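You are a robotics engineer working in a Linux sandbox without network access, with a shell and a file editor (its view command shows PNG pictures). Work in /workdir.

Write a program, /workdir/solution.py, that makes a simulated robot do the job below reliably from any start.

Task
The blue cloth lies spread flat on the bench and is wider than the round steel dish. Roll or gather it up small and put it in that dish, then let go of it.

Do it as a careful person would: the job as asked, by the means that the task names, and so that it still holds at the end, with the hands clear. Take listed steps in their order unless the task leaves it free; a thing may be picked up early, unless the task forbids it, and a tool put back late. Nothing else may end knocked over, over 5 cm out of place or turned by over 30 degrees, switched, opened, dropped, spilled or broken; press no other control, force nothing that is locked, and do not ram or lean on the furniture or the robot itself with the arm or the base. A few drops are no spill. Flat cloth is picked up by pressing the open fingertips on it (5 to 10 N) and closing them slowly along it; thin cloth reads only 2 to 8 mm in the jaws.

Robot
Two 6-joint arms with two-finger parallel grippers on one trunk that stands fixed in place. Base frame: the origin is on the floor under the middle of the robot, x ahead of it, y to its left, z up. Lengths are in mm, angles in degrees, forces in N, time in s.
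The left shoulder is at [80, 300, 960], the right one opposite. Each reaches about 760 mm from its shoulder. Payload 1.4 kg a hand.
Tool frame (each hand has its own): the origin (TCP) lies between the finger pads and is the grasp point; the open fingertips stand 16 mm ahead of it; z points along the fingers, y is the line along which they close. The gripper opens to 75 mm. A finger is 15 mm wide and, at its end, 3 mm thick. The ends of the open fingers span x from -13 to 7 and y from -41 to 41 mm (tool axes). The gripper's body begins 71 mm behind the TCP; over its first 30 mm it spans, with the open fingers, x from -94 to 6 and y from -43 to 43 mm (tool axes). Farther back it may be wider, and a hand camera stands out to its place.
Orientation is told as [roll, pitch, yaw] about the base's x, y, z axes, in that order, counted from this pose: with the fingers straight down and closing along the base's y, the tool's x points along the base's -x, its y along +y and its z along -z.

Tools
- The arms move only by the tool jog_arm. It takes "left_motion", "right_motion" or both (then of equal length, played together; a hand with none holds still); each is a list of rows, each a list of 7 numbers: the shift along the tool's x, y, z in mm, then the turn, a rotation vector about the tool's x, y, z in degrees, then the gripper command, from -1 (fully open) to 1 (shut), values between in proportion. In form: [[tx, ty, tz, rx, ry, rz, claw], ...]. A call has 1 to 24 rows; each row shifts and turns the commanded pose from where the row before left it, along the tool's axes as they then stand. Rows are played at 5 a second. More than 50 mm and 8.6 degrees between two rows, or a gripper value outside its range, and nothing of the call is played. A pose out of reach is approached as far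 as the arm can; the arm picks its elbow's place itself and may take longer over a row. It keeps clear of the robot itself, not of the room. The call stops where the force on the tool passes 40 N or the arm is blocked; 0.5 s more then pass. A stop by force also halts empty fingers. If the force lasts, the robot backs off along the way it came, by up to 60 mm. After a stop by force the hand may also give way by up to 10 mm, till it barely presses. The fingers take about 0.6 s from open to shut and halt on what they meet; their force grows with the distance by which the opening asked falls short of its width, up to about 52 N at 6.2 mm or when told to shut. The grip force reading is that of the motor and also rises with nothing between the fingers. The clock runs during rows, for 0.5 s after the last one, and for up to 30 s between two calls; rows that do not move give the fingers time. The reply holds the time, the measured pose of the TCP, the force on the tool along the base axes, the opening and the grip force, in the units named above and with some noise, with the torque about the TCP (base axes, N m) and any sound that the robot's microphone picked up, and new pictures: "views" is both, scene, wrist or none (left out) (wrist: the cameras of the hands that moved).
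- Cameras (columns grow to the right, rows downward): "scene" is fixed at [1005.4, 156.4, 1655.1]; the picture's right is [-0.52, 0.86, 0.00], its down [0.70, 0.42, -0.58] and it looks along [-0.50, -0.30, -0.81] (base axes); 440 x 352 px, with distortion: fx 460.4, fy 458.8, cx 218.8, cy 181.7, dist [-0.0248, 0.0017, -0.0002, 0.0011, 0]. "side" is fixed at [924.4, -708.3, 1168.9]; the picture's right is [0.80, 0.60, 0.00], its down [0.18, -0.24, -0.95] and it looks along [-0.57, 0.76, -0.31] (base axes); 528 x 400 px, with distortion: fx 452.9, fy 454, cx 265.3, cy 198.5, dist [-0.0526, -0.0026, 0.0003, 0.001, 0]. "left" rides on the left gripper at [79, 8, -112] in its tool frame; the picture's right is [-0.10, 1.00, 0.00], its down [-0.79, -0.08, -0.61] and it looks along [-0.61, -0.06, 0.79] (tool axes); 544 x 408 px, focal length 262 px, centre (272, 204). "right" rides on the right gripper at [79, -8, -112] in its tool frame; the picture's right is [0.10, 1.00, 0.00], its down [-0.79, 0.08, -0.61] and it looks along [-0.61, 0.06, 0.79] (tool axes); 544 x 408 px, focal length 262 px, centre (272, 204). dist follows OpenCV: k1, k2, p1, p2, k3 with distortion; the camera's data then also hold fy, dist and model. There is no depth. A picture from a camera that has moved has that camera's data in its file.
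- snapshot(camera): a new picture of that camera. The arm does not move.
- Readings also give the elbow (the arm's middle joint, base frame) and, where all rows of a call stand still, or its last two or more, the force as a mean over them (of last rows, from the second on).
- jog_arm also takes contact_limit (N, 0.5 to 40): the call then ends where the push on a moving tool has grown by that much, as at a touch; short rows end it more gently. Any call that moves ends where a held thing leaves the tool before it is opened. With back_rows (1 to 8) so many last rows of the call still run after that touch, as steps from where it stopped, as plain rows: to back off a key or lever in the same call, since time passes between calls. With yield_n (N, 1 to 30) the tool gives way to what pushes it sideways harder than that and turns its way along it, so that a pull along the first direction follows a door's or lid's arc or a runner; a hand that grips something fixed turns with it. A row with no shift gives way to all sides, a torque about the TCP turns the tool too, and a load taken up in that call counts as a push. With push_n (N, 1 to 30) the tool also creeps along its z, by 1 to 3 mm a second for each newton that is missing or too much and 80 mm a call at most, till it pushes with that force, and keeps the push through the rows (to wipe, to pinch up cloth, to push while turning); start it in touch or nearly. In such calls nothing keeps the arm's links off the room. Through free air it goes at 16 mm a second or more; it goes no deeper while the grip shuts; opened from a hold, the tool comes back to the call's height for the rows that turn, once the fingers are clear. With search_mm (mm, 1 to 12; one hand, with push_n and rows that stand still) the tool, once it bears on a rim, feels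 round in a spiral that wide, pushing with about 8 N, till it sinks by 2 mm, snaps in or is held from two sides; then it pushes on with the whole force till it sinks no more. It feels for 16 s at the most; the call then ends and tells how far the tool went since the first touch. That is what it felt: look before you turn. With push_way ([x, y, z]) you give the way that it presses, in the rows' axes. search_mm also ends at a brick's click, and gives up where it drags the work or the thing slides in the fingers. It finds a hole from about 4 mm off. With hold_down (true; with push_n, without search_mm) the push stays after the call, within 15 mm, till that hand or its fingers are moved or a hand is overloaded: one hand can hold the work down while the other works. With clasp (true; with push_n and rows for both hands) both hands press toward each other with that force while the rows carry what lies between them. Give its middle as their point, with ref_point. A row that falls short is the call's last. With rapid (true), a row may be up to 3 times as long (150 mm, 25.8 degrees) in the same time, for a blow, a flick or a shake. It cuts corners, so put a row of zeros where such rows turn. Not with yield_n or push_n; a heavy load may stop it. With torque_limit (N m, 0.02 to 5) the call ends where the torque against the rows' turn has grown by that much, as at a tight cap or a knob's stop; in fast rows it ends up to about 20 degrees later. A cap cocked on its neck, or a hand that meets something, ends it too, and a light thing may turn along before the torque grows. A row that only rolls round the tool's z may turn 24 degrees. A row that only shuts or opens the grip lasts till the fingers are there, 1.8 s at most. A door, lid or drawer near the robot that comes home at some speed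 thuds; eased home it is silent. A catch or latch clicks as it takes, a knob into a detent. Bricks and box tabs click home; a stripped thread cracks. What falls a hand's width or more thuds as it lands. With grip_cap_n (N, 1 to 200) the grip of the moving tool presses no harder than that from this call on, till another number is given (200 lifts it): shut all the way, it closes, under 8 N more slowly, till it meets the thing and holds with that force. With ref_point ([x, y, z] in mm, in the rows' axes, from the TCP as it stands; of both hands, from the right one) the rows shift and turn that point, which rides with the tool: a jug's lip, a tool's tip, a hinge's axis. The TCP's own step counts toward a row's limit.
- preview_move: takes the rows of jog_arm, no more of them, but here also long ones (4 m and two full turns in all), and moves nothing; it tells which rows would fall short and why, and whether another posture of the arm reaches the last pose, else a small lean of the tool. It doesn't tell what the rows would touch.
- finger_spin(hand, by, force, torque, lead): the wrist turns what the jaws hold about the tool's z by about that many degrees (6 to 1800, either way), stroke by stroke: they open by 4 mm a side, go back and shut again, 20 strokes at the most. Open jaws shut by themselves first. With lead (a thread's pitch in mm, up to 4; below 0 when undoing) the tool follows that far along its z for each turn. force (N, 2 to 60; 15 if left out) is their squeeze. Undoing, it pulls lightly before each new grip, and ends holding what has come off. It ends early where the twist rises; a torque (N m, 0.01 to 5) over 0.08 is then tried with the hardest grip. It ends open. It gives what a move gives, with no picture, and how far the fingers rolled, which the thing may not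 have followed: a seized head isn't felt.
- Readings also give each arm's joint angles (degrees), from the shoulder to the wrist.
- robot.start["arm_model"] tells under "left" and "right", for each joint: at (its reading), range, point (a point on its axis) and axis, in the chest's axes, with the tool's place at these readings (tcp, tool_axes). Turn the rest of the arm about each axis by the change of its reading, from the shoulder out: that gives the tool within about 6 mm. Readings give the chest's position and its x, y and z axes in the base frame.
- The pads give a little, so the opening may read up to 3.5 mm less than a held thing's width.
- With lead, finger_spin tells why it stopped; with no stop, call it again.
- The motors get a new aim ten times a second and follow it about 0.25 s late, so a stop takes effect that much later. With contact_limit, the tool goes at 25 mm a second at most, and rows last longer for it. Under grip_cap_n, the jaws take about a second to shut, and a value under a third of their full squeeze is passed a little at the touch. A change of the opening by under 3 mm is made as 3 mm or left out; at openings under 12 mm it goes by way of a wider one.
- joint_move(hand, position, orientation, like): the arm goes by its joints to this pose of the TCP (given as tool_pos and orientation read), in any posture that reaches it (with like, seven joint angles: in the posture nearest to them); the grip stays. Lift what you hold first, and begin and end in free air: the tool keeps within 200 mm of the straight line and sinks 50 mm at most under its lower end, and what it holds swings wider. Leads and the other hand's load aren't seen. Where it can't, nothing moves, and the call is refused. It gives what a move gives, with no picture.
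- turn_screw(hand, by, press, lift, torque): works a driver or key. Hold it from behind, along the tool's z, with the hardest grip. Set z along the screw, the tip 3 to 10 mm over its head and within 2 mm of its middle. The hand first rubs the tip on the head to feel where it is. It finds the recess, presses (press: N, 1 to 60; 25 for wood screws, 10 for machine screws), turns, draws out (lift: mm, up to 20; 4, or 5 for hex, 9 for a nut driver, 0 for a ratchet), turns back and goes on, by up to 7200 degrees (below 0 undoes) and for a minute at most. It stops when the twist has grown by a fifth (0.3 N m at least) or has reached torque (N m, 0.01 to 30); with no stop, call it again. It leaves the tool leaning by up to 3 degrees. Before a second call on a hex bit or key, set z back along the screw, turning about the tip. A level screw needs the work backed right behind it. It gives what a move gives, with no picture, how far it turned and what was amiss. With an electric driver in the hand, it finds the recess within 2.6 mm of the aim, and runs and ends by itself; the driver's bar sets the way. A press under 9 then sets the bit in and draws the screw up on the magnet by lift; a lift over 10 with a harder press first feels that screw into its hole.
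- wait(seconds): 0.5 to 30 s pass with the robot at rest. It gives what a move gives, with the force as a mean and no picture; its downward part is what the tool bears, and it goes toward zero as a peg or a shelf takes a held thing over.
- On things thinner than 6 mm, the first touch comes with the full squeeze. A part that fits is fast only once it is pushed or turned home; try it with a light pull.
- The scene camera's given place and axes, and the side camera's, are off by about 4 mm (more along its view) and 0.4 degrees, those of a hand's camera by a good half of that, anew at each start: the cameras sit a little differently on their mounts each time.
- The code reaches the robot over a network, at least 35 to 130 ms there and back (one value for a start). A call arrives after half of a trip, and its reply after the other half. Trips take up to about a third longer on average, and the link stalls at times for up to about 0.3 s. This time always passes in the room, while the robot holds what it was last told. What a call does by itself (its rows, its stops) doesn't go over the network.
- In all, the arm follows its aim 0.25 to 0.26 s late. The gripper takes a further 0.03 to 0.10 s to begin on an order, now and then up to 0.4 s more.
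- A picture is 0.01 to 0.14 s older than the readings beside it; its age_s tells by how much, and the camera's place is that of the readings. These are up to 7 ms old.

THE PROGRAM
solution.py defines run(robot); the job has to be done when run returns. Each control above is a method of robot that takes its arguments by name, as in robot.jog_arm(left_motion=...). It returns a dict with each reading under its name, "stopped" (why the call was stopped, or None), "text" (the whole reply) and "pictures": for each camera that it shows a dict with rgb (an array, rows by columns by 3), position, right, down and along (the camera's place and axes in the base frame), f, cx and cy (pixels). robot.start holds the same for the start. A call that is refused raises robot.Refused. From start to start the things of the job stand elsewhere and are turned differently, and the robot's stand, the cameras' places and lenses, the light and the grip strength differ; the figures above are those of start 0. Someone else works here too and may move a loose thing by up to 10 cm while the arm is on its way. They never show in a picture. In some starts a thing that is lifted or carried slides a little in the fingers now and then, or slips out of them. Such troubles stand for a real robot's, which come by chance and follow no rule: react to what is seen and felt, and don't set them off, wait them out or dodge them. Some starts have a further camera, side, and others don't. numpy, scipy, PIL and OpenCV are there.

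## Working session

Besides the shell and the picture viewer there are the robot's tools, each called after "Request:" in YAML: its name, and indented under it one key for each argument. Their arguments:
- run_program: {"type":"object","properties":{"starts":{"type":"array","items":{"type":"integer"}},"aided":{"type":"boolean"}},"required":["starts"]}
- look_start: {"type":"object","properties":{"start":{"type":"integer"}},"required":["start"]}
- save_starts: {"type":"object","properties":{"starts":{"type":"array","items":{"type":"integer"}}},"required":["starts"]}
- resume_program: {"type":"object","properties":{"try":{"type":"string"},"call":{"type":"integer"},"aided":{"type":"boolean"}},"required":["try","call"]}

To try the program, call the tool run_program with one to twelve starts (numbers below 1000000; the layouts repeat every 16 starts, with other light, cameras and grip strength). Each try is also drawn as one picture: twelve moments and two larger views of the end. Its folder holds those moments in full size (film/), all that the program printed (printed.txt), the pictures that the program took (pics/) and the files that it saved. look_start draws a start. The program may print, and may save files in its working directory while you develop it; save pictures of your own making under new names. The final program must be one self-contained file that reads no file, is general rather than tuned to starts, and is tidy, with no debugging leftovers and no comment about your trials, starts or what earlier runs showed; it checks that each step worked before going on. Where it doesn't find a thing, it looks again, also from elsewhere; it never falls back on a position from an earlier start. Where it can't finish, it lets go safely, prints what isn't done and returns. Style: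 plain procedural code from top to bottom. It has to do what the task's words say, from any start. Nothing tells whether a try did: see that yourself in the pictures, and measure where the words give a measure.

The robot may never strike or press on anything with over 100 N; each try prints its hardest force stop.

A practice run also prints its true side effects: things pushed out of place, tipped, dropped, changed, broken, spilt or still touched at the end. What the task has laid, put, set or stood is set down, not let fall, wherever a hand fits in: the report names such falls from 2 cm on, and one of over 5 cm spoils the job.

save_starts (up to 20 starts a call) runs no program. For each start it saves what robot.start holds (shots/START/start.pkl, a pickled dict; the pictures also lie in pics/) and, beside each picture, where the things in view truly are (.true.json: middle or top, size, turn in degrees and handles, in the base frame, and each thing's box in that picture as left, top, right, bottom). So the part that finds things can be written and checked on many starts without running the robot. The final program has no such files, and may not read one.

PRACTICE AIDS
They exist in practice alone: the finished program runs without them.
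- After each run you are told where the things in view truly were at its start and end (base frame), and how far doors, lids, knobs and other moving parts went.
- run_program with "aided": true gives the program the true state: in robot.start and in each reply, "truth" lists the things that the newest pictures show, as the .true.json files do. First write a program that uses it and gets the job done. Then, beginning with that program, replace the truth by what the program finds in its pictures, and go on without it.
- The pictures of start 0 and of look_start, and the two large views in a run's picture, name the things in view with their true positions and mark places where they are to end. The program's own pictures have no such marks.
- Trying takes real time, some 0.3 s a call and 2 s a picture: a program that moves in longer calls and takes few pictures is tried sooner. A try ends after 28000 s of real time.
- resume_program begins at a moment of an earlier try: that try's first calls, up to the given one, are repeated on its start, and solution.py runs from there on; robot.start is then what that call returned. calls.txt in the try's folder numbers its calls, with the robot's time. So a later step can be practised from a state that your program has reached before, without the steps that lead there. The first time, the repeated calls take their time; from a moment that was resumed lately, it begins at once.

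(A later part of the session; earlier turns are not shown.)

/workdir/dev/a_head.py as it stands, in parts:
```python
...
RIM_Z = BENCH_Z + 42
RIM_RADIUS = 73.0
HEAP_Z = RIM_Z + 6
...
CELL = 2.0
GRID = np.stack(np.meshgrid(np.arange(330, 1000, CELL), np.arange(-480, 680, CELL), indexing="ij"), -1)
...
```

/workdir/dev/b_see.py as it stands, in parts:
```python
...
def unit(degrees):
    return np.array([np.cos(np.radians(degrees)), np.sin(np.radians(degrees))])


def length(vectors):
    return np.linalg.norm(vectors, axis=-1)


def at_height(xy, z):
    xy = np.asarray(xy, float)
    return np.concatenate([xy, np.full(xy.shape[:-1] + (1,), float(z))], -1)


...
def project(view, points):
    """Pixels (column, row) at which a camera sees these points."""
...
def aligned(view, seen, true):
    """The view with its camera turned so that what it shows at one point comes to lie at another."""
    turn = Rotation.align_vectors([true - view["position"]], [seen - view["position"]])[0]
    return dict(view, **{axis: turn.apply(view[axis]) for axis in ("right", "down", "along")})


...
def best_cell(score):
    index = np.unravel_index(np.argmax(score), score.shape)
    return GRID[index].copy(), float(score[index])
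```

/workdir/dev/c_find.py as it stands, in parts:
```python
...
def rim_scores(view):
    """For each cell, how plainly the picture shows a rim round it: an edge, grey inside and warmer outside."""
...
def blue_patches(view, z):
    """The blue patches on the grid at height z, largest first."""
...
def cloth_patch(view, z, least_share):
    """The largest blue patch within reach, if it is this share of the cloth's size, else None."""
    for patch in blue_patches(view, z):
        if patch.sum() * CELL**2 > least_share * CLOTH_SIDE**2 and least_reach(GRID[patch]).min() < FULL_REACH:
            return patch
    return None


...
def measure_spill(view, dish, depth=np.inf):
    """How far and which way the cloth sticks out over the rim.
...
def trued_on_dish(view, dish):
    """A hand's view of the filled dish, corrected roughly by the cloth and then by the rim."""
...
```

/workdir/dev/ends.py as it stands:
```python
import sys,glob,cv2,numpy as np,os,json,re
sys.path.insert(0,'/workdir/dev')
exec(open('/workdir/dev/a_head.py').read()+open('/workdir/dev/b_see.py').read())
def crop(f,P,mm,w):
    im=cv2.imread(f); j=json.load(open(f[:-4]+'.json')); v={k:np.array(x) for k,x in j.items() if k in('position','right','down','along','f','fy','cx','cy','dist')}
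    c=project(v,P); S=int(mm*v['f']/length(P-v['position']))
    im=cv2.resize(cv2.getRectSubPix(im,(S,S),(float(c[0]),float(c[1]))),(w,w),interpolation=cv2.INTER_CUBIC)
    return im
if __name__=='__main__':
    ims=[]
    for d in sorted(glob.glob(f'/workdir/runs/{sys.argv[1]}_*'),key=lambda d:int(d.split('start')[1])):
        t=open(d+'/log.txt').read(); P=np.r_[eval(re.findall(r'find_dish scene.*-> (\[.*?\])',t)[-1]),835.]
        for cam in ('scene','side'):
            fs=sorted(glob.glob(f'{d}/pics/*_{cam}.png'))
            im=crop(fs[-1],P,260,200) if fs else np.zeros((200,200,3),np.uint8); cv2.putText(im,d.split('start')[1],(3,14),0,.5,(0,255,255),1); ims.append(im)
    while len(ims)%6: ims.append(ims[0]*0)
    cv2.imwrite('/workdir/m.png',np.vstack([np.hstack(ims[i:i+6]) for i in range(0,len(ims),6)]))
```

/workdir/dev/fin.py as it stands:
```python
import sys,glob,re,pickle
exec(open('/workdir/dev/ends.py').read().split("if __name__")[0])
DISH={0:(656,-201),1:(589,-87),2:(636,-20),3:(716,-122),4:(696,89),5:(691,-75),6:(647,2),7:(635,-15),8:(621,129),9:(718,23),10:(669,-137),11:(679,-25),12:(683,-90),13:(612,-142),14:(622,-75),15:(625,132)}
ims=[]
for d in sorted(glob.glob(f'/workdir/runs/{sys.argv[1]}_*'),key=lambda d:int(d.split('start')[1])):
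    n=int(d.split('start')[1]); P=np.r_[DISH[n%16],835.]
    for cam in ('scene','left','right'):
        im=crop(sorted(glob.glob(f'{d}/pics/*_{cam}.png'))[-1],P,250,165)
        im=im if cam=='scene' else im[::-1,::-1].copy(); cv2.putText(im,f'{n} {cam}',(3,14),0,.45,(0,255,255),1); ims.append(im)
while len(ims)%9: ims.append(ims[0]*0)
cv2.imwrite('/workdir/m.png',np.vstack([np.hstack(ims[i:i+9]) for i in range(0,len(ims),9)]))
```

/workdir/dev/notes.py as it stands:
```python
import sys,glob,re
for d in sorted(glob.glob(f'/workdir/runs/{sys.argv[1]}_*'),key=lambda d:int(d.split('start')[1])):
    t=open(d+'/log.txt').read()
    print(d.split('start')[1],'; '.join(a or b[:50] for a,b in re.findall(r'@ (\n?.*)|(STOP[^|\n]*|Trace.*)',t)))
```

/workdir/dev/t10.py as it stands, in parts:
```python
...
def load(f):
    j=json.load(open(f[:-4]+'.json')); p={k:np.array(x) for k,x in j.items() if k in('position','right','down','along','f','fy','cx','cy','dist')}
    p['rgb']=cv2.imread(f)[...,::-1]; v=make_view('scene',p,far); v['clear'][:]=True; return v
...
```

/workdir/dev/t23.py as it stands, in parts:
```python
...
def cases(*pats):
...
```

Request:
run_program:
  starts: [1002,730041,730043,1008,222,216,177,231,208,405,409,201]
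  aided: true

```text
start 1002: the program ran to its end; ended at 293 s after 155 calls; force stops 0; side effects: none; picture: runs/024_start1002/film.png
truly, at the start (base frame, mm): microfibre cloth middle [660.0, 251.0, 803.0], its own corners [[543.0, 376.0, 803.0], [533.0, 142.0, 804.0], [770.0, 131.0, 803.0], [779.0, 364.0, 803.0]], 100% lying open; steel parts dish middle [669.0, -137.0, 821.0], turned 59.0 degrees
truly, at the end (base frame, mm): microfibre cloth middle [685.0, -139.0, 840.0], its own corners [[712.0, -144.0, 832.0], [595.0, -155.0, 863.0], [717.0, -107.0, 825.0], [706.0, -163.0, 823.0]], 24% lying open; steel parts dish middle [669.0, -137.0, 821.0], turned 59.0 degrees
truly, parts that move: tester switch slides from 0 (shut) to 22 (open) mm: 0 at the start, 0 to 0 on the way, 0 at the end; right bench drawer slides from 0 (shut) to 605 (open) mm: 0 at the start, 0 to 0 on the way, 0 at the end
The cloth lies gathered in the dish.

start 730041: the program ran to its end; ended at 266 s after 135 calls; force stops 0; side effects: none; picture: runs/024_start730041/film.png
truly, at the start (base frame, mm): microfibre cloth middle [674.0, 349.0, 803.0], its own corners [[544.0, 461.0, 803.0], [560.0, 228.0, 804.0], [796.0, 242.0, 803.0], [781.0, 475.0, 803.0]], 100% lying open; steel parts dish middle [718.0, 23.0, 821.0], turned -138.0 degrees
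truly, at the end (base frame, mm): microfibre cloth middle [728.0, 13.0, 836.0], its own corners [[689.0, -16.0, 817.0], [737.0, -23.0, 825.0], [697.0, 20.0, 819.0], [687.0, 16.0, 822.0]], 22% lying open; steel parts dish middle [718.0, 23.0, 821.0], turned -138.0 degrees
truly, parts that move: right bench drawer slides from 0 (shut) to 605 (open) mm: 0 at the start, 0 to 0 on the way, 0 at the end; tester switch slides from 0 (shut) to 22 (open) mm: 0 at the start, 0 to 0 on the way, 0 at the end
The cloth lies gathered in the dish.

start 730043: the program ran to its end; ended at 267 s after 137 calls; force stops 0; side effects: none; picture: runs/024_start730043/film.png
truly, at the start (base frame, mm): microfibre cloth middle [704.0, 217.0, 803.0], its own corners [[588.0, 343.0, 803.0], [576.0, 110.0, 804.0], [812.0, 95.0, 803.0], [824.0, 329.0, 803.0]], 100% lying open; steel parts dish middle [679.0, -25.0, 821.0], turned -164.0 degrees
truly, at the end (base frame, mm): microfibre cloth middle [676.0, -35.0, 836.0], its own corners [[699.0, -59.0, 818.0], [718.0, -106.0, 848.0], [740.0, -34.0, 822.0], [698.0, -53.0, 818.0]], 23% lying open; steel parts dish middle [679.0, -25.0, 821.0], turned -164.0 degrees
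truly, parts that move: tester switch slides from 0 (shut) to 22 (open) mm: 0 at the start, 0 to 0 on the way, 0 at the end; right bench drawer slides from 0 (shut) to 605 (open) mm: 0 at the start, 0 to 0 on the way, 0 at the end
The cloth lies gathered in the dish.

start 1008: the program ran to its end; ended at 277 s after 157 calls; force stops 0; side effects: none; picture: runs/024_start1008/film.png
truly, at the start (base frame, mm): microfibre cloth middle [641.0, 191.0, 803.0], its own corners [[526.0, 318.0, 803.0], [512.0, 85.0, 804.0], [748.0, 69.0, 803.0], [762.0, 303.0, 803.0]], 100% lying open; steel parts dish middle [656.0, -201.0, 821.0], turned 5.0 degrees
truly, at the end (base frame, mm): microfibre cloth middle [651.0, -211.0, 836.0], its own corners [[657.0, -245.0, 816.0], [616.0, -247.0, 825.0], [692.0, -181.0, 825.0], [669.0, -214.0, 816.0]], 22% lying open; steel parts dish middle [656.0, -201.0, 821.0], turned 5.0 degrees
truly, parts that move: right bench drawer slides from 0 (shut) to 605 (open) mm: 0 at the start, 0 to 0 on the way, 0 at the end; tester switch slides from 0 (shut) to 22 (open) mm: 0 at the start, 0 to 0 on the way, 0 at the end
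The cloth lies gathered in the dish.

start 222: the program ran to its end; ended at 266 s after 134 calls; force stops 0; side effects: none; picture: runs/024_start222/film.png
truly, at the start (base frame, mm): microfibre cloth middle [704.0, 223.0, 803.0], its own corners [[591.0, 352.0, 803.0], [574.0, 119.0, 804.0], [810.0, 100.0, 803.0], [827.0, 333.0, 803.0]], 100% lying open; steel parts dish middle [622.0, -75.0, 821.0], turned 24.0 degrees
truly, at the end (base frame, mm): microfibre cloth middle [628.0, -65.0, 835.0], its own corners [[575.0, -114.0, 829.0], [596.0, -116.0, 817.0], [626.0, -139.0, 840.0], [583.0, -30.0, 821.0]], 23% lying open; steel parts dish middle [622.0, -73.0, 821.0], turned 27.0 degrees
truly, parts that move: right bench drawer slides from 0 (shut) to 605 (open) mm: 0 at the start, 0 to 0 on the way, 0 at the end; tester switch slides from 0 (shut) to 22 (open) mm: 0 at the start, 0 to 0 on the way, 0 at the end
The cloth lies gathered in the dish.

start 216: the program ran to its end; ended at 240 s after 133 calls; force stops 0; side effects: none; picture: runs/024_start216/film.png
truly, at the start (base frame, mm): microfibre cloth middle [603.0, 346.0, 803.0], its own corners [[471.0, 455.0, 803.0], [492.0, 222.0, 804.0], [728.0, 242.0, 803.0], [707.0, 475.0, 803.0]], 100% lying open; steel parts dish middle [621.0, 129.0, 821.0], turned -148.0 degrees
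truly, at the end (base frame, mm): microfibre cloth middle [626.0, 137.0, 835.0], its own corners [[576.0, 92.0, 817.0], [620.0, 65.0, 829.0], [617.0, 144.0, 817.0], [631.0, 190.0, 831.0]], 25% lying open; steel parts dish middle [621.0, 129.0, 821.0], turned -148.0 degrees
truly, parts that move: right bench drawer slides from 0 (shut) to 605 (open) mm: 0 at the start, 0 to 0 on the way, 0 at the end; tester switch slides from 0 (shut) to 22 (open) mm: 0 at the start, 0 to 0 on the way, 0 at the end
The cloth lies gathered in the dish.

start 177: the program ran to its end; ended at 241 s after 133 calls; force stops 0; side effects: none; picture: runs/024_start177/film.png
truly, at the start (base frame, mm): microfibre cloth middle [646.0, 172.0, 803.0], its own corners [[541.0, 307.0, 803.0], [509.0, 76.0, 804.0], [744.0, 42.0, 803.0], [775.0, 273.0, 803.0]], 100% lying open; steel parts dish middle [589.0, -87.0, 821.0], turned 122.0 degrees
truly, at the end (base frame, mm): microfibre cloth middle [583.0, -101.0, 836.0], its own corners [[582.0, -140.0, 817.0], [582.0, -159.0, 803.0], [649.0, -100.0, 823.0], [558.0, -28.0, 836.0]], 26% lying open; steel parts dish middle [589.0, -87.0, 821.0], turned 122.0 degrees
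truly, parts that move: right bench drawer slides from 0 (shut) to 605 (open) mm: 0 at the start, 0 to 0 on the way, 0 at the end; tester switch slides from 0 (shut) to 22 (open) mm: 0 at the start, 0 to 0 on the way, 0 at the end
The cloth lies gathered in the dish.

start 231: the program ran to its end; ended at 242 s after 133 calls; force stops 0; side effects: none; picture: runs/024_start231/film.png
truly, at the start (base frame, mm): microfibre cloth middle [604.0, 340.0, 803.0], its own corners [[471.0, 448.0, 803.0], [494.0, 215.0, 804.0], [729.0, 237.0, 803.0], [706.0, 469.0, 803.0]], 100% lying open; steel parts dish middle [635.0, -15.0, 821.0], turned 19.0 degrees
truly, at the end (base frame, mm): microfibre cloth middle [640.0, -2.0, 837.0], its own corners [[604.0, -25.0, 822.0], [651.0, -76.0, 830.0], [677.0, -65.0, 845.0], [609.0, 33.0, 817.0]], 24% lying open; steel parts dish middle [635.0, -15.0, 821.0], turned 19.0 degrees
truly, parts that move: right bench drawer slides from 0 (shut) to 605 (open) mm: 0 at the start, 0 to 0 on the way, 0 at the end; tester switch slides from 0 (shut) to 22 (open) mm: 0 at the start, 0 to 0 on the way, 0 at the end
The cloth lies gathered in the dish.

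start 208: the program ran to its end; ended at 273 s after 151 calls; force stops 0; side effects: none; picture: runs/024_start208/film.png
truly, at the start (base frame, mm): microfibre cloth middle [641.0, 191.0, 803.0], its own corners [[526.0, 318.0, 803.0], [512.0, 85.0, 804.0], [748.0, 69.0, 803.0], [762.0, 303.0, 803.0]], 100% lying open; steel parts dish middle [656.0, -201.0, 821.0], turned 5.0 degrees
truly, at the end (base frame, mm): microfibre cloth middle [657.0, -199.0, 835.0], its own corners [[596.0, -178.0, 832.0], [626.0, -195.0, 816.0], [641.0, -263.0, 863.0], [721.0, -203.0, 835.0]], 24% lying open; steel parts dish middle [655.0, -201.0, 821.0], turned 5.0 degrees
truly, parts that move: right bench drawer slides from 0 (shut) to 605 (open) mm: 0 at the start, 0 to 0 on the way, 0 at the end; tester switch slides from 0 (shut) to 22 (open) mm: 0 at the start, 0 to 0 on the way, 0 at the end
The cloth lies gathered in the dish.

start 405: the program ran to its end; ended at 275 s after 151 calls; force stops 0; side effects: none; picture: runs/024_start405/film.png
truly, at the start (base frame, mm): microfibre cloth middle [674.0, 231.0, 803.0], its own corners [[560.0, 358.0, 803.0], [545.0, 125.0, 804.0], [781.0, 108.0, 803.0], [796.0, 342.0, 803.0]], 100% lying open; steel parts dish middle [691.0, -75.0, 821.0], turned 8.0 degrees
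truly, at the end (base frame, mm): microfibre cloth middle [692.0, -82.0, 835.0], its own corners [[645.0, -16.0, 851.0], [740.0, -97.0, 822.0], [679.0, -97.0, 823.0], [741.0, -85.0, 818.0]], 23% lying open; steel parts dish middle [691.0, -75.0, 821.0], turned 8.0 degrees
truly, parts that move: right bench drawer slides from 0 (shut) to 605 (open) mm: 0 at the start, 0 to 0 on the way, 0 at the end; tester switch slides from 0 (shut) to 22 (open) mm: 0 at the start, 0 to 0 on the way, 0 at the end
The cloth lies gathered in the dish.

start 409: the program ran to its end; ended at 256 s after 139 calls; force stops 0; side effects: none; picture: runs/024_start409/film.png
truly, at the start (base frame, mm): microfibre cloth middle [674.0, 349.0, 803.0], its own corners [[544.0, 461.0, 803.0], [560.0, 228.0, 804.0], [796.0, 242.0, 803.0], [781.0, 475.0, 803.0]], 100% lying open; steel parts dish middle [718.0, 23.0, 821.0], turned -138.0 degrees
truly, at the end (base frame, mm): microfibre cloth middle [727.0, 15.0, 836.0], its own corners [[654.0, 7.0, 854.0], [687.0, -50.0, 861.0], [741.0, 92.0, 847.0], [676.0, -25.0, 830.0]], 26% lying open; steel parts dish middle [718.0, 23.0, 821.0], turned -138.0 degrees
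truly, parts that move: right bench drawer slides from 0 (shut) to 605 (open) mm: 0 at the start, 0 to 0 on the way, 0 at the end; tester switch slides from 0 (shut) to 22 (open) mm: 0 at the start, 0 to 0 on the way, 0 at the end
The cloth lies gathered in the dish.

start 201: the program ran to its end; ended at 266 s after 134 calls; force stops 0; side effects: none; picture: runs/024_start201/film.png
truly, at the start (base frame, mm): microfibre cloth middle [674.0, 349.0, 803.0], its own corners [[544.0, 461.0, 803.0], [560.0, 228.0, 804.0], [796.0, 242.0, 803.0], [781.0, 475.0, 803.0]], 100% lying open; steel parts dish middle [718.0, 23.0, 821.0], turned -138.0 degrees
truly, at the end (base frame, mm): microfibre cloth middle [722.0, 20.0, 838.0], its own corners [[665.0, 14.0, 817.0], [703.0, -6.0, 816.0], [735.0, 9.0, 828.0], [661.0, 38.0, 816.0]], 21% lying open; steel parts dish middle [718.0, 23.0, 821.0], turned -138.0 degrees
truly, parts that move: right bench drawer slides from 0 (shut) to 605 (open) mm: 0 at the start, 0 to 0 on the way, 0 at the end; tester switch slides from 0 (shut) to 22 (open) mm: 0 at the start, 0 to 0 on the way, 0 at the end
The cloth lies gathered in the dish.
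```

```bash
cd /workdir/dev; python3 notes.py 024 | sed -E 's/(h[0-9]+) R[0-9\/]+ t[0-9]+ c[-0-9,]+ d[0-9]+;/\1/g; s/OOR \[[^]]*\]; /OOR; /g; s/ d0//g'; python3 fin.py 024
```

```text
177 GO l4; h78 F78 R68/45 t70 c-7,-3; Lw77; Rw70; OK; GO r11; h76 F79 R66/37 t62 c-2,-9; Lw78; Rw68; OK; GO r9; h78 F78 R83/48 t68 c-6,-14; Lw86; Rw86; BAD
201 GO l6; h70 OOR; F72 R70/52 t73 c-2,3; Lw74; Rw78; OK; GO l12; h71 F73 R72/48 t75 c0,1; Lw72; Rw70; OK; GO l13; h74 F74 R70/44 t82 c4,-3; Lw71; Rw72; OK
208 GO l8; GO r12; h77 F73 R68/43 t71 c3,4; Lw74; Rw72; OK; GO r14; h72 F74 R70/49 t68 c2,2; Lw72; Rw74; OK; GO r12; h72 F76 R70/47 t66 c2,2 d1; Lw72; Rw69; OK
216 GO l7; h74 F75 R67/45 t69 c-2,2; Lw70; Rw79; OK; GO l8; h74 F79 R68/44 t82 c4,3; Lw72; Rw79; OK; GO l8; h74 F75 R72/53 t76 c5,8; Lw72; Rw72; OK
222 GO l7; JUMP [0, 10]; h79 OOR; F80 R68/41 t66 c1,-3 d2; Lw72; Rw78; OK; GO r10; JUMP [0, -8]; h75 F77 R81/54 t61 c2,0 d2; Lw73; Rw77; OK; GO r14; h74 F74 R74/47 t66 c6,8 d2; Lw73; Rw72; OK
231 GO l6; h76 F76 R66/39 t58 c2,2; Lw76; Rw74; OK; GO r9; h76 F75 R69/56 t84 c7,9; Lw77; Rw70; OK; GO r11; h76 F82 R80/68 t79 c5,13; Lw90; Rw76; BAD
405 GO l6; GO r9; h76 F76 R73/52 t71 c2,-1; Lw77; Rw78; OK; GO r11; h77 F78 R74/53 t80 c-1,-7; Lw69; Rw76; OK; GO r15; h77 F77 R74/51 t79 c1,-7; Lw72; Rw76; OK
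409 GO l7; h72 F77 R73/62 t68 c7,-7; Lw75; Rw74; OK; GO l10; h74 OOR; F76 R69/45 t75 c11,0; Lw81; Rw70; OK; GO l9; h99 h90 h89 F85 R84/58 t73 c9,-8; Lw91; Rw71; BAD
1002 GO l7; GO r9; h79 F81 R81/35 t68 c-5,2; Lw88; Rw102; BAD; GO r9; h77 F78 R83/63 t76 c1,-10; Lw101; Rw71; BAD; GO r12; h85 h85 h78 F81 R76/63 t94 c16,-2; Lw81; Rw77; BAD
1008 GO l6; GO r8; h84 h76 F79 R77/57 t63 c-1,-2; Lw76; Rw73; OK; GO r14; h84 h78 F78 R71/46 t65 c-4,-1; Lw84; Rw76; OK; GO r14; h86 h79 F78 R69/46 t74 c-5,-10; Lw72; Rw73; OK
730041 GO l7; h72 F73 R66/39 t67 c4,-1; Lw75; Rw72; OK; GO l10; h70 OOR; F73 R70/46 t75 c3,-3; Lw74; Rw71; OK; GO l13; h52 OOR; F74 R65/39 t78 c10,-10; Lw72; Rw78; OK
730043 GO l6; h62 F73 R67/40 t87 c4,-7; Lw72; Rw86; BAD; GO r5; h85 h73 F73 R68/42 t83 c-3,-3; Lw78; Rw80; OK; GO r11; h84 h70 F88 R89/48 t63 c-3,-10; Lw82; Rw90; BAD
```

View /workdir/m.png

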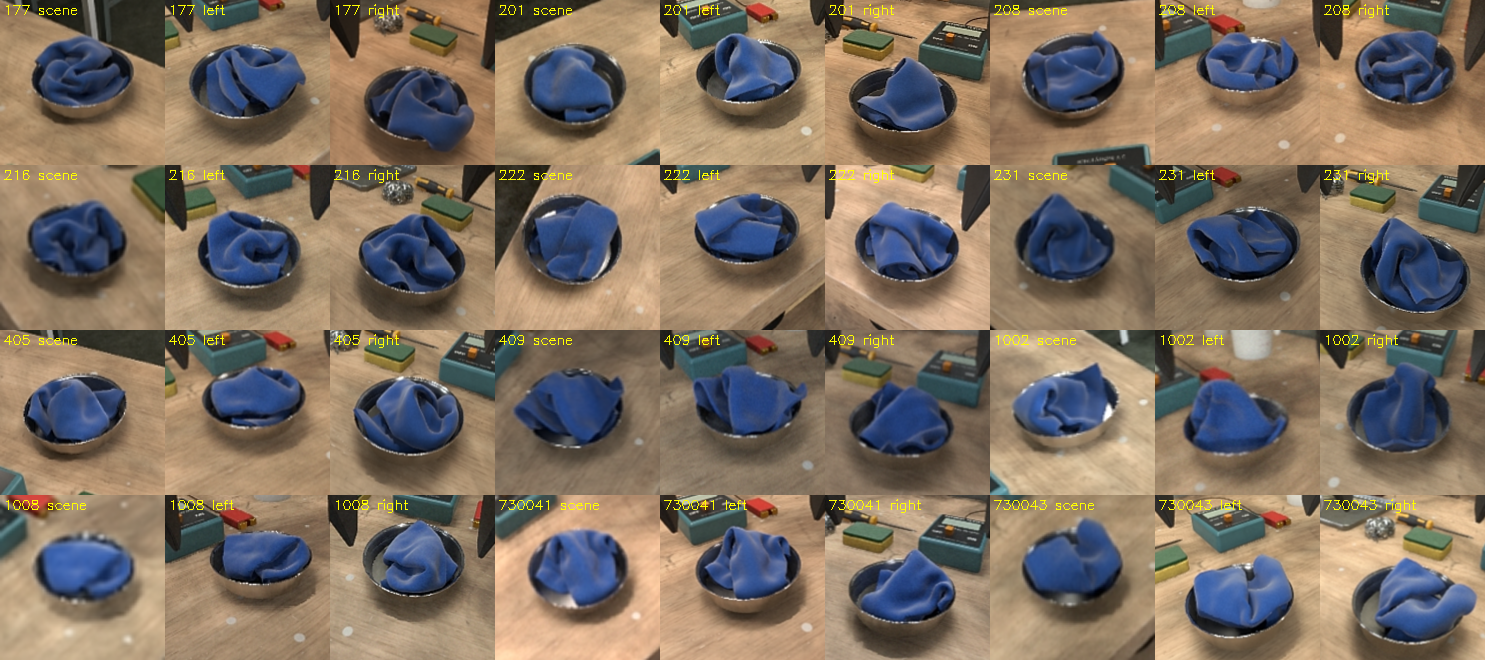

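```bash
cd /workdir/dev; cat t24.py; echo ------; cat t25.py; ls ../runs/024_start177/pics | tail -12; cat ../runs/024_start177/pics/$(ls ../runs/024_start177/pics | grep json | tail -1) | head -c 900
```

```text
exec(open('t23.py').read().split("if __name__")[0])
o=[(int(measure_spill(trued_on_dish(v,dish),dish,depth=40).over+73),R,n) for n,v,dish,mid,R in cases(*sys.argv[1:])]
print('; '.join('%d %s %s'%x for x in sorted(o,reverse=True)[:36]))
------
exec(open('t23.py').read().split("if __name__")[0])
ims=[]
for n,v,dish,mid,R in cases(*sys.argv[1:]):
    v=trued_on_dish(v,dish); i,j=((dish-GRID[0,0])/CELL)
    im=np.dstack(from_above(v,HEAP_Z,*np.moveaxis(v['rgb'],-1,0)))[...,::-1].astype(np.uint8); m=np.uint8(from_above(v,HEAP_Z,v['blue']&v['clear'])[0]>.5)*255
    im,m=[cv2.resize(cv2.getRectSubPix(x,(142,142),(float(j),float(i))),(285,285)) for x in (im,m)]
    cv2.drawContours(im,cv2.findContours(np.uint8(m>127),1,1)[0],-1,(0,255,0)); cv2.circle(im,(142,142),73,(0,0,255)); cv2.putText(im,n+' '+R,(3,12),0,.4,(0,255,255),1); ims.append(im)
cv2.imwrite('/workdir/m.png',np.vstack([cv2.imread('/workdir/m.png'),np.hstack(ims[-4:])]))
140_scene.json
140_scene.png
145_right.json
145_right.png
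147_scene.json
147_scene.png
148_scene.json
148_scene.png
150_left.json
150_left.png
153_right.json
153_right.png
{"position": [337.4, -201.5, 1100.0], "right": [-0.4451, 0.895, -0.0281], "down": [0.4677, 0.2591, 0.845], "along": [0.7636, 0.363, -0.5339], "f": 262.3, "cx": 272.0, "cy": 204.0, "age_s": 0.027}
```

```bash
cd /workdir/dev; cat t23.py
```

```text
import glob,pickle,sys,json,re
exec(''.join(open(f).read() for f in ('a_head.py','b_see.py','c_find.py')))
def handview(f,h):
    j=json.load(open(f[:-4]+'.json')); v={k:np.array(x) for k,x in j.items() if k in('position','right','down','along','f','fy','cx','cy','dist')}; v['rgb']=cv2.imread(f)[...,::-1]
    s=1 if h=='left' else -1
    C=np.array([[-.1*s,1,0],[-.79,-.08*s,-.61],[-.61,-.06*s,.79]]); A=Rotation.align_vectors([v['right'],v['down'],v['along']],C)[0].as_matrix(); p=v['position']-A@[79,8*s,-112]
    r={}
    for k in HANDS:
        P=p if k==h else at_height(ARM_AXIS[k]+[300,0],960); ax,el=posture(k,P)
        r.update({k+'_tool_pos':P,k+'_orientation':Rotation.from_matrix((A if k==h else ax)@FINGERS_DOWN).as_euler('xyz',degrees=True),k+'_elbow':el,k+'_finger_gap':75})
    return make_view(h,v,r),p
def cases(*pats):
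    for pat in pats:
        for d in sorted(glob.glob(f'/workdir/runs/{pat}*')):
            L=open(d+'/log.txt').read().split('\n')
            for h in HANDS:
                vs=[x for x in (handview(f,h) for f in sorted(glob.glob(f'{d}/pics/*_{h}.png'))[1:])]
                used=set()
                for i,l in enumerate(L):
                    m=re.match(r'  %s t.*, 1020\] at (\[.*?\]).* r (.*) own (.*) dish (\[.*\])'%h[0],l)
                    if not m: continue
                    ks=[k for k in range(len(vs)) if length(vs[k][1]-eval(m[1]))<8 and k not in used]
                    if not ks: continue
                    used.add(ks[0]); before='\n'.join(L[:i])
                    dish=np.array(eval(re.findall(r'dish=(\[.*?\])',before)[-1]),float); mid=np.array(eval(re.findall(r'find_crumpled.*cells\((\[.*?\])',before)[-1]),float)
                    yield d[14:17]+'/'+d[-3:]+h[0],vs[ks[0]][0],dish,mid,max((m[2]+' '+m[3]).split(),key=lambda s:int(s.split('/')[0]))
if __name__=='__main__':
    ims=[]; out=[]
    for n,v,dish,mid,R in cases(*sys.argv[1:]):
        for _ in range(2): v=aligned(v,at_height(GRID[cloth_patch(v,HEAP_Z,0.1)].mean(0),HEAP_Z),at_height(mid,HEAP_Z))
        s0=measure_spill(v,dish); tot=0
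        for _ in range(2):
            p,sc=best_cell(rim_scores(v)*(length(GRID-dish)<30)); v=aligned(v,at_height(p,RIM_Z),at_height(dish,RIM_Z)); tot=tot+p-dish
        sp=measure_spill(v,dish); out.append('%s true %6s cen %3d rim %3d sc %.2f sh %2d'%(n,R,s0.over+73,sp.over+73,sc,length(tot)))
        im=np.dstack(from_above(v,RIM_Z,*np.moveaxis(v['rgb'],-1,0)))[...,::-1].astype(np.uint8); i,j=((dish-GRID[0,0])/CELL); im=cv2.getRectSubPix(im,(121,121),(float(j),float(i)))
        for a in range(0,360,12): cv2.circle(im,tuple(np.int32(np.round(60+36.5*unit(a)))),0,(0,0,255),1)
        cv2.putText(im,n[4:],(3,12),0,.4,(0,255,255),1); ims.append(im)
    for i in range(0,len(out),2): print(' | '.join(out[i:i+2]))
    while len(ims)%12: ims.append(ims[0]*0)
    cv2.imwrite('/workdir/m.png',np.vstack([np.hstack(ims[i:i+12]) for i in range(0,len(ims),12)]))
```

```bash
cd /workdir/dev; cat > t29.py <<'E'
exec(open('t23.py').read().split("if __name__")[0])
C=[(n,{k:v[k] for k in v},dish,mid,R) for n,v,dish,mid,R in cases('015','016','017','018','023','024')]
for c in C:
    c[1]['warmth']=c[1]['warmth'].astype(np.float16); c[1]['light']=c[1]['light'].astype(np.float16)
pickle.dump(C,open('/tmp/hv.pkl','wb')); print(len(C))
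E
python3 -W ignore t29.py; cat > t30.py <<'E'
exec(open('t23.py').read().split("if __name__")[0])
C=pickle.load(open('/tmp/hv.pkl','rb'))
def sheet(items,W=7,S=210,z=RIM_Z):
    ims=[]
    for v,dish,txt in items:
        i,j=((dish-GRID[0,0])/CELL)
        P=at_height(dish+np.stack(np.meshgrid(np.linspace(-130,130,S),np.linspace(-130,130,S),indexing='ij'),-1),z)
        im=cv2.remap(v['rgb'][...,::-1].copy(),np.float32(project(v,P)),None,cv2.INTER_LINEAR)
        for a in range(0,360,8): cv2.circle(im,tuple(np.int32(np.round(S/2+S/260*73*unit(a)))),0,(0,0,255),1)
        for k,t in enumerate(txt.split('\n')): cv2.putText(im,t,(3,12+12*k),0,.4,(0,255,255),1)
        ims.append(im)
    while len(ims)%W: ims.append(ims[0]*0)
    cv2.imwrite('/workdir/m.png',np.vstack([np.hstack(ims[i:i+W]) for i in range(0,len(ims),W)]))
if __name__=='__main__':
    o=[]
    for k,(n,v,dish,mid,R) in enumerate(C):
        t=trued_on_dish(v,dish); sc=best_cell(rim_scores(t)*(length(GRID-dish)<3))[1]
        o.append((measure_spill(t,dish,depth=40).over+73,k,t,dish,f'{k} {n} {R}\n%d sc%.2f'%(measure_spill(t,dish,depth=40).over+73,sc)))
    o.sort(key=lambda x:-x[0]); sheet([x[2:] for x in o[:28]])
E
python3 -W ignore t30.py
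```

```text
170
```

View /workdir/m.png

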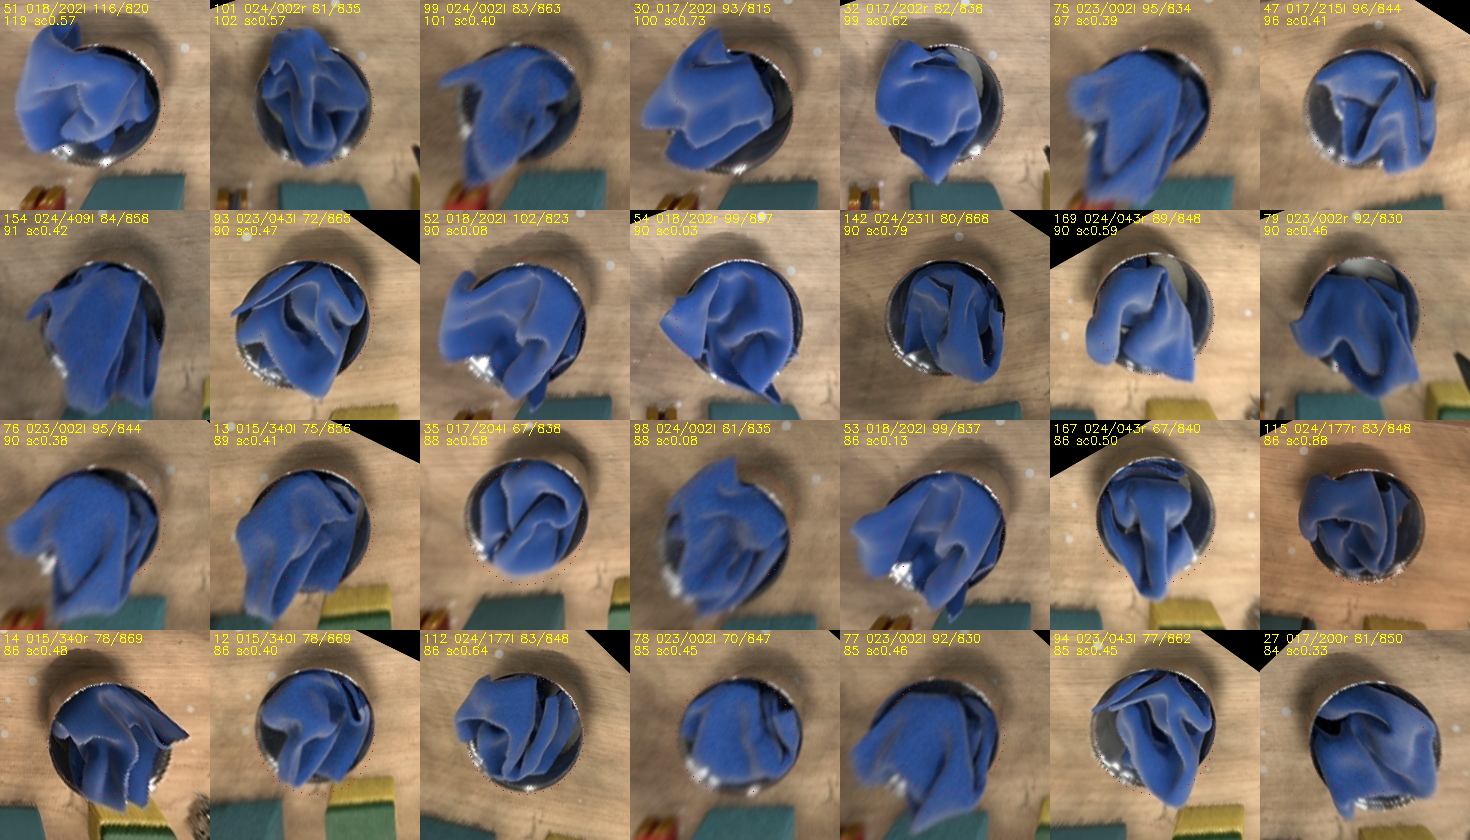

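```bash
cd /workdir/dev; cat > t31.py <<'E'
exec(open('t30.py').read().split("if __name__=='__main__':")[0])
def ext(view,dish,depth=np.inf,Z=HEAP_Z):
    to_camera = view["position"] - at_height(dish, Z)
    patches = [GRID[patch] - dish for patch in blue_patches(view, Z)]
    cells = np.vstack([np.zeros((0, 2))] + [cells for cells in patches if length(cells).min() < RIM_RADIUS + 30])
    cells = cells[cells @ to_camera[:2] > -depth * length(to_camera[:2])]
    heights = np.arange(0, 50, 4)
    sight_lines = cells + heights[:, None, None] * (to_camera[:2] - cells) / to_camera[2]
    return np.sort((length(sight_lines) + 0.75 * heights[:, None]).min(0))[::-1]
if __name__=='__main__':
    S={}
    for k,(n,v,dish,mid,R) in enumerate(C):
        t=trued_on_dish(v,dish); e=ext(t,dish,40); sc=best_cell(rim_scores(t)*(length(GRID-dish)<3))[1]
        S.setdefault((n[:-1],R),[]).append((*e[[3,25,60,120]],sc))
    rows=sorted(((np.max(x,0)[:4],k,np.array(x)[:,4]) for k,x in S.items()),key=lambda r:-r[0][2])
    for m,k,sc in rows[:44]: print('%-9s %-8s'%k,np.round(m).astype(int),np.round(sc,2))
    print(len(rows))
E
python3 -W ignore t31.py
```

```text
018/202   116/820  [119 116 114 110] [0.57]
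024/002   81/835   [103 100  97  93] [0.08 0.57]
017/202   93/815   [100  97  93  89] [0.73]
017/202   82/838   [100  96  92  88] [0.4  0.62]
017/215   96/844   [96 93 91 87] [0.41 0.58]
024/002   83/863   [101  96  89  81] [0.4  0.84]
023/002   95/834   [97 93 88 81] [0.39]
018/202   102/823  [91 89 86 81] [0.08]
017/204   67/838   [89 87 85 83] [0.58 0.34]
024/043   89/848   [90 88 84 80] [0.54 0.59]
024/409   84/858   [92 87 84 80] [0.42 0.58]
024/043   67/840   [87 85 84 81] [0.7 0.5]
024/231   80/868   [91 87 83 78] [0.79 0.55]
023/043   77/862   [85 84 82 80] [0.45 0.6 ]
023/002   92/830   [90 86 82 77] [0.46 0.46]
015/340   78/869   [86 84 82 80] [0.4  0.48]
018/202   99/837   [91 86 82 77] [0.13 0.03]
023/002   95/844   [90 84 81 77] [0.38]
023/002   70/847   [86 84 81 78] [0.45 0.7 ]
024/008   71/846   [84 82 80 78] [0.44 0.57]
024/177   83/848   [87 83 80 77] [0.64 0.88]
015/340   75/856   [90 86 80 74] [0.41 0.66]
023/409   70/846   [82 81 79 77] [0.23 0.43]
024/409   69/845   [82 80 79 76] [0.32 0.58]
024/002   76/863   [82 80 78 76] [0.32 0.47]
015/345   72/851   [82 80 78 75] [0.51 0.56]
018/232   72/851   [81 79 78 76] [0.46 0.52]
018/222   72/847   [81 79 77 75] [0.45 0.66]
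017/207   70/856   [82 79 77 74] [0.83 0.4 ]
023/043   72/865   [91 82 76 72] [0.47]
024/216   67/845   [80 78 76 74] [0.64 0.37]
024/216   68/844   [80 78 76 74] [0.61 0.44]
015/347   81/858   [79 78 76 74] [0.6  0.68]
024/201   70/852   [79 78 76 74] [0.58 0.73]
018/230   71/851   [80 78 76 74] [0.43 0.47]
023/051   76/848   [83 80 76 73] [0.9  0.94]
017/200   81/850   [85 79 76 72] [0.54 0.33]
024/043   68/842   [80 77 76 74] [0.61 0.81]
024/041   65/839   [79 77 75 74] [0.56 0.49]
015/211   72/856   [81 77 75 73] [0.38 0.48]
024/405   73/852   [79 77 75 73] [0.42 0.72]
023/023   72/854   [84 78 75 73] [0.43 0.51]
017/205   68/840   [80 77 75 72] [0.77 0.91]
024/222   68/841   [78 76 74 72] [0.52 0.67]
88
```

```bash
cd /workdir/dev; cat > t32.py <<'E'
exec(open('t31.py').read().split("if __name__=='__main__':\n    S")[0])
G0=GRID
def trued2(view,dish,rises=(-30,-20,-10,0,10,20),win=50):
    for _ in range(2):
        patch = cloth_patch(view, HEAP_Z, 0.1)
        if patch is not None:
            view = aligned(view, at_height(GRID[patch].mean(0), HEAP_Z), at_height(dish, HEAP_Z + 6))
    middle=at_height(dish,RIM_Z); fits=[]
    for rise in rises:
        trial=aligned(dict(view,position=view['position']+[0,0,rise]),middle+[0,0,rise],middle)
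        seen, score = best_cell(rim_scores(trial) * (length(GRID - dish) < win))
        trial=aligned(trial, at_height(seen, RIM_Z), middle); sh=seen-dish
        seen, score = best_cell(rim_scores(trial) * (length(GRID - dish) < 20))
        trial=aligned(trial, at_height(seen, RIM_Z), middle)
        fits.append((score,rise,trial,sh+seen-dish))
    return max(fits,key=lambda f:f[0])
if __name__=='__main__':
    S={}; o=[]
    for k,(n,v,dish,mid,R) in enumerate(C):
        v['warmth']=np.float32(v['warmth']); v['light']=np.float32(v['light'])
        GRID=G0[:220,:220]-G0[110,110]+dish
        sc,rise,t,sh=trued2(v,dish); e=ext(t,dish,40); u=dish-v['position'][:2]; u/=length(u)
        S.setdefault((n[:-1],R),[]).append((*e[[3,25,60,120]],sc,rise,sh@u,np.cross(u,sh))); o.append((e[25],t,dish,f'{k} {n} {R}\n%d sc%.2f'%(e[25],sc),sc))
    rows=sorted(((np.max(x,0)[:4],k,np.array(x)[:,4:]) for k,x in S.items()),key=lambda r:-r[0][1])
    for m,k,sc in rows[:34]: print('%-9s %-8s'%k,np.round(m).astype(int),np.round(sc[:,0],2),sc[:,1])
    A=np.vstack([r[2] for r in rows]); print(np.percentile(A,[0,2,10,50,90,98,100],axis=0).round(2))
    o.sort(key=lambda x:-x[0]); sheet([x[1:4] for x in o[:21]+sorted(o,key=lambda x:x[4])[:7]])
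E
time python3 -W ignore t32.py
```

```text
018/202   116/820  [123 120 117 113] [0.69] [20.]
024/002   81/835   [111 105 100  94] [0.45 0.66] [-30. -10.]
017/202   93/815   [109 104 100  96] [0.76] [20.]
024/002   83/863   [107 101  95  85] [0.41 0.85] [ 20. -10.]
017/202   82/838   [102  98  95  92] [0.4  0.65] [10. 20.]
023/002   92/830   [96 92 88 83] [0.46 0.48] [ 0. 20.]
018/202   99/837   [96 90 86 82] [0.24 0.19] [ 20. -20.]
023/002   95/834   [94 89 83 76] [0.4] [-30.]
017/204   67/838   [91 89 87 84] [0.68 0.58] [-30. -20.]
018/202   102/823  [94 88 82 75] [0.24] [10.]
023/409   70/846   [90 87 85 83] [0.45 0.53] [-20. -30.]
017/215   96/844   [90 87 85 82] [0.58 0.66] [-20.  10.]
024/409   84/858   [91 87 83 79] [0.45 0.63] [-10. -30.]
024/231   80/868   [91 87 83 78] [0.79 0.65] [  0. -30.]
024/008   71/846   [88 85 84 81] [0.52 0.7 ] [-30. -20.]
024/177   83/848   [88 85 81 78] [0.69 0.86] [-20.  20.]
023/043   77/862   [87 84 82 80] [0.53 0.6 ] [-30. -30.]
023/043   72/865   [92 84 77 73] [0.47] [10.]
024/409   69/845   [86 84 82 79] [0.36 0.78] [ 20. -30.]
024/043   67/840   [85 84 82 79] [0.73 0.62] [-20. -30.]
015/351   71/849   [85 83 81 79] [0.64 0.78] [-20. -10.]
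023/023   72/854   [89 83 80 78] [0.44 0.52] [ 20. -20.]
018/232   72/851   [84 83 81 78] [0.48 0.55] [-10. -30.]
024/043   89/848   [85 82 80 78] [0.55 0.68] [ 10. -20.]
024/201   70/852   [83 82 80 78] [0.77 0.84] [-30. -20.]
018/228   68/842   [83 81 80 78] [0.54 0.29] [10. 20.]
024/216   72/853   [83 81 79 76] [0.66 0.43] [-20. -30.]
024/002   76/863   [82 81 79 77] [0.38 0.61] [ 20. -30.]
024/409   73/862   [82 81 79 77] [0.29 0.53] [10. 20.]
023/002   70/847   [82 80 79 76] [0.59 0.79] [ 20. -10.]
023/002   95/844   [85 80 76 73] [0.42] [-20.]
024/216   68/844   [82 80 78 76] [0.66 0.54] [ 10. -30.]
023/008   63/835   [85 80 75 72] [0.57 0.67] [ 10. -30.]
023/051   76/848   [83 80 76 73] [0.89 0.94] [ 0. 10.]
[[  0.19 -30.   -47.99 -18.83]
 [  0.29 -30.   -18.63 -14.59]
 [  0.41 -30.    -5.78  -6.45]
 [  0.63 -10.     9.9    0.48]
 [  0.86  20.    21.53   8.91]
 [  0.92  20.    27.19  16.14]
 [  0.94  20.    43.18  30.04]]
real	1m4.795s
user	1m1.514s
sys	0m3.018s
```

View /workdir/m.png

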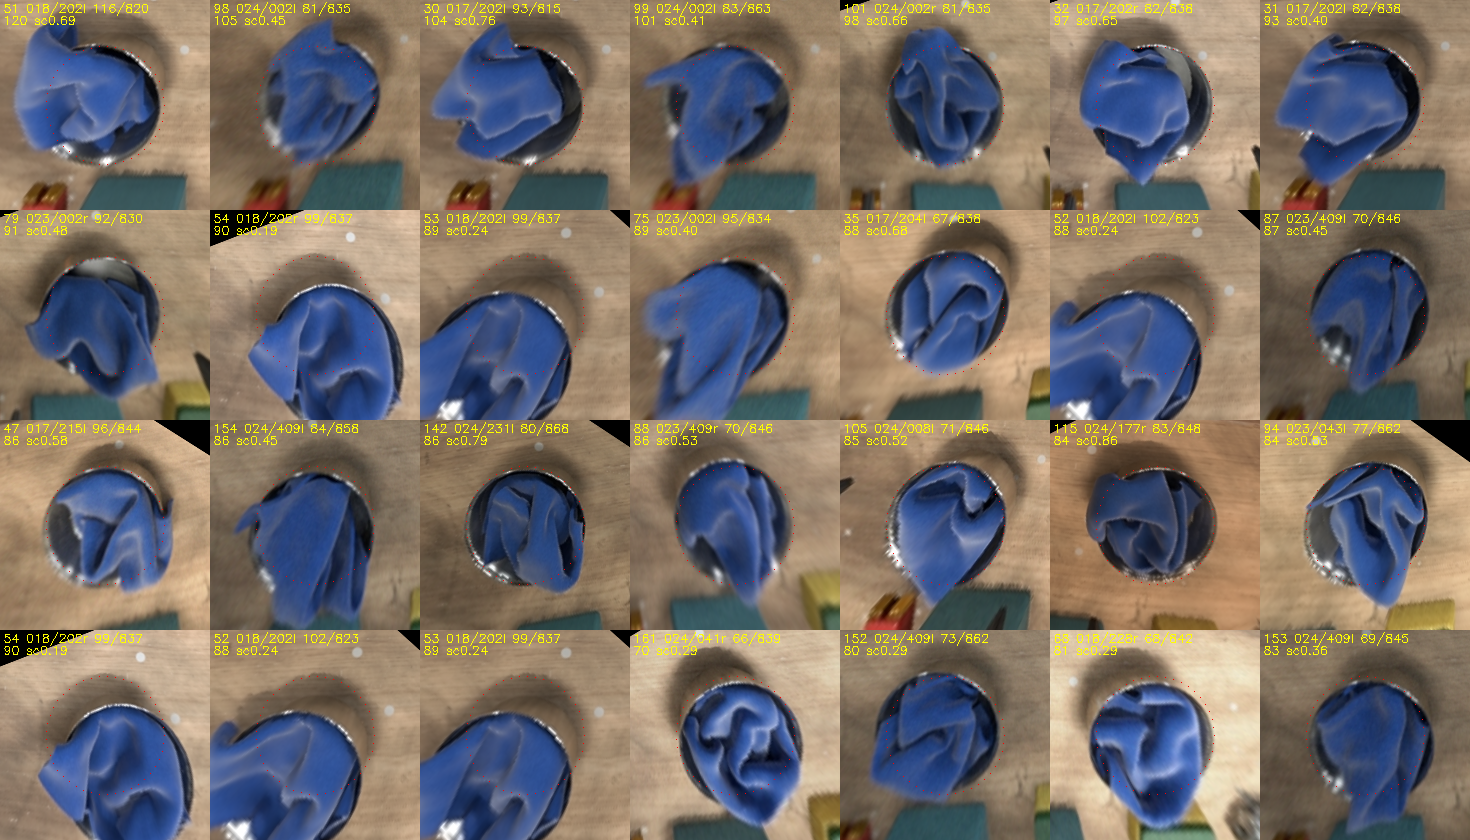

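```bash
cd /workdir/dev; cat > t33.py <<'E'
exec(open('t31.py').read().split("if __name__=='__main__':\n    S")[0])
G0=GRID
def trued2(view,dish,win=45):
    for _ in range(2):
        patch = cloth_patch(view, HEAP_Z, 0.1)
        if patch is not None:
            view = aligned(view, at_height(GRID[patch].mean(0), HEAP_Z), at_height(dish, HEAP_Z + 6))
    middle=at_height(dish,RIM_Z); sh=0
    for _ in range(2):
        seen, score = best_cell((rim_scores(dict(view,blue=view['blue']&False))+float(sys.argv[1])*rim_scores(view)) * (length(GRID - dish) < win))
        view=aligned(view, at_height(seen, RIM_Z), middle); sh=sh+seen-dish
    return score,0,view,sh
if __name__=='__main__':
    S={}; o=[]
    for k,(n,v,dish,mid,R) in enumerate(C):
        v['warmth']=np.float32(v['warmth']); v['light']=np.float32(v['light'])
        GRID=G0[:220,:220]-G0[110,110]+dish
        sc,rise,t,sh=trued2(v,dish); e=ext(t,dish,40,float(sys.argv[2])); u=dish-v['position'][:2]; u/=length(u)
        S.setdefault((n[:-1],R),[]).append((*e[[3,25,60,120]],sc,rise,sh@u,np.cross(u,sh))); o.append((e[25],t,dish,f'{k} {n} {R}\n%d sc%.2f'%(e[25],sc),sc))
    rows=sorted(((np.max(x,0)[:4],k,np.array(x)[:,4:]) for k,x in S.items()),key=lambda r:-r[0][1])
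    for m,k,sc in rows[:30]: print('%-9s %-8s'%k,np.round(m).astype(int),np.round(sc[:,0],2))
    A=np.vstack([r[2] for r in rows]); print(np.percentile(A,[0,2,10,50,90,98,100],axis=0).round(2))
    o.sort(key=lambda x:-x[0]); sheet([x[1:4] for x in o[:21]+sorted(o,key=lambda x:x[4])[:7]])
E
time python3 -W ignore t33.py 0 842
```

```text
018/202   116/820  [115 113 110 106] [0.65]
018/202   102/823  [103 100  98  93] [0.63]
024/002   83/863   [101  95  89  80] [0.75 0.79]
024/043   89/848   [99 95 91 87] [0.73 0.69]
024/002   81/835   [100  95  91  86] [0.67 0.78]
023/002   95/834   [96 91 86 79] [0.59]
017/215   96/844   [94 91 88 85] [0.7  0.74]
018/202   99/837   [96 90 86 81] [0.63 0.77]
024/409   84/858   [94 89 85 81] [0.65 0.73]
017/202   93/815   [90 86 80 74] [0.56]
024/177   83/848   [88 85 83 79] [0.73 0.82]
023/002   92/830   [91 85 81 76] [0.63 0.67]
017/202   82/838   [88 85 82 79] [0.61 0.7 ]
015/340   75/856   [88 82 78 72] [0.7  0.81]
024/231   80/868   [86 82 78 73] [0.8  0.77]
023/002   95/844   [85 81 77 74] [0.6]
015/340   78/869   [86 81 75 69] [0.81 0.79]
017/200   81/850   [85 79 76 72] [0.81 0.76]
015/211   72/856   [81 77 74 71] [0.75 0.77]
023/043   77/862   [82 77 74 71] [0.62 0.75]
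023/409   70/846   [78 77 75 74] [0.73 0.83]
015/341   80/850   [81 76 74 71] [0.78 0.77]
023/043   72/865   [84 76 73 72] [0.79]
023/023   72/854   [81 76 72 71] [0.82 0.9 ]
024/041   66/839   [77 75 73 72] [0.78 0.83]
017/214   68/839   [77 74 72 71] [0.82 0.84]
023/002   70/847   [75 74 73 71] [0.82 0.87]
023/008   63/835   [79 74 71 69] [0.67 0.86]
023/007   68/865   [77 74 72 71] [0.79 0.78]
015/349   76/850   [79 74 68 66] [0.78 0.85]
[[  0.56   0.   -13.2  -16.49]
 [  0.62   0.    -3.1  -10.78]
 [  0.7    0.     2.46  -5.34]
 [  0.81   0.    12.58   0.33]
 [  0.9    0.    18.96   6.9 ]
 [  0.93   0.    21.66  11.45]
 [  0.95   0.    23.93  22.49]]
real	0m22.267s
user	0m20.818s
sys	0m1.591s
```

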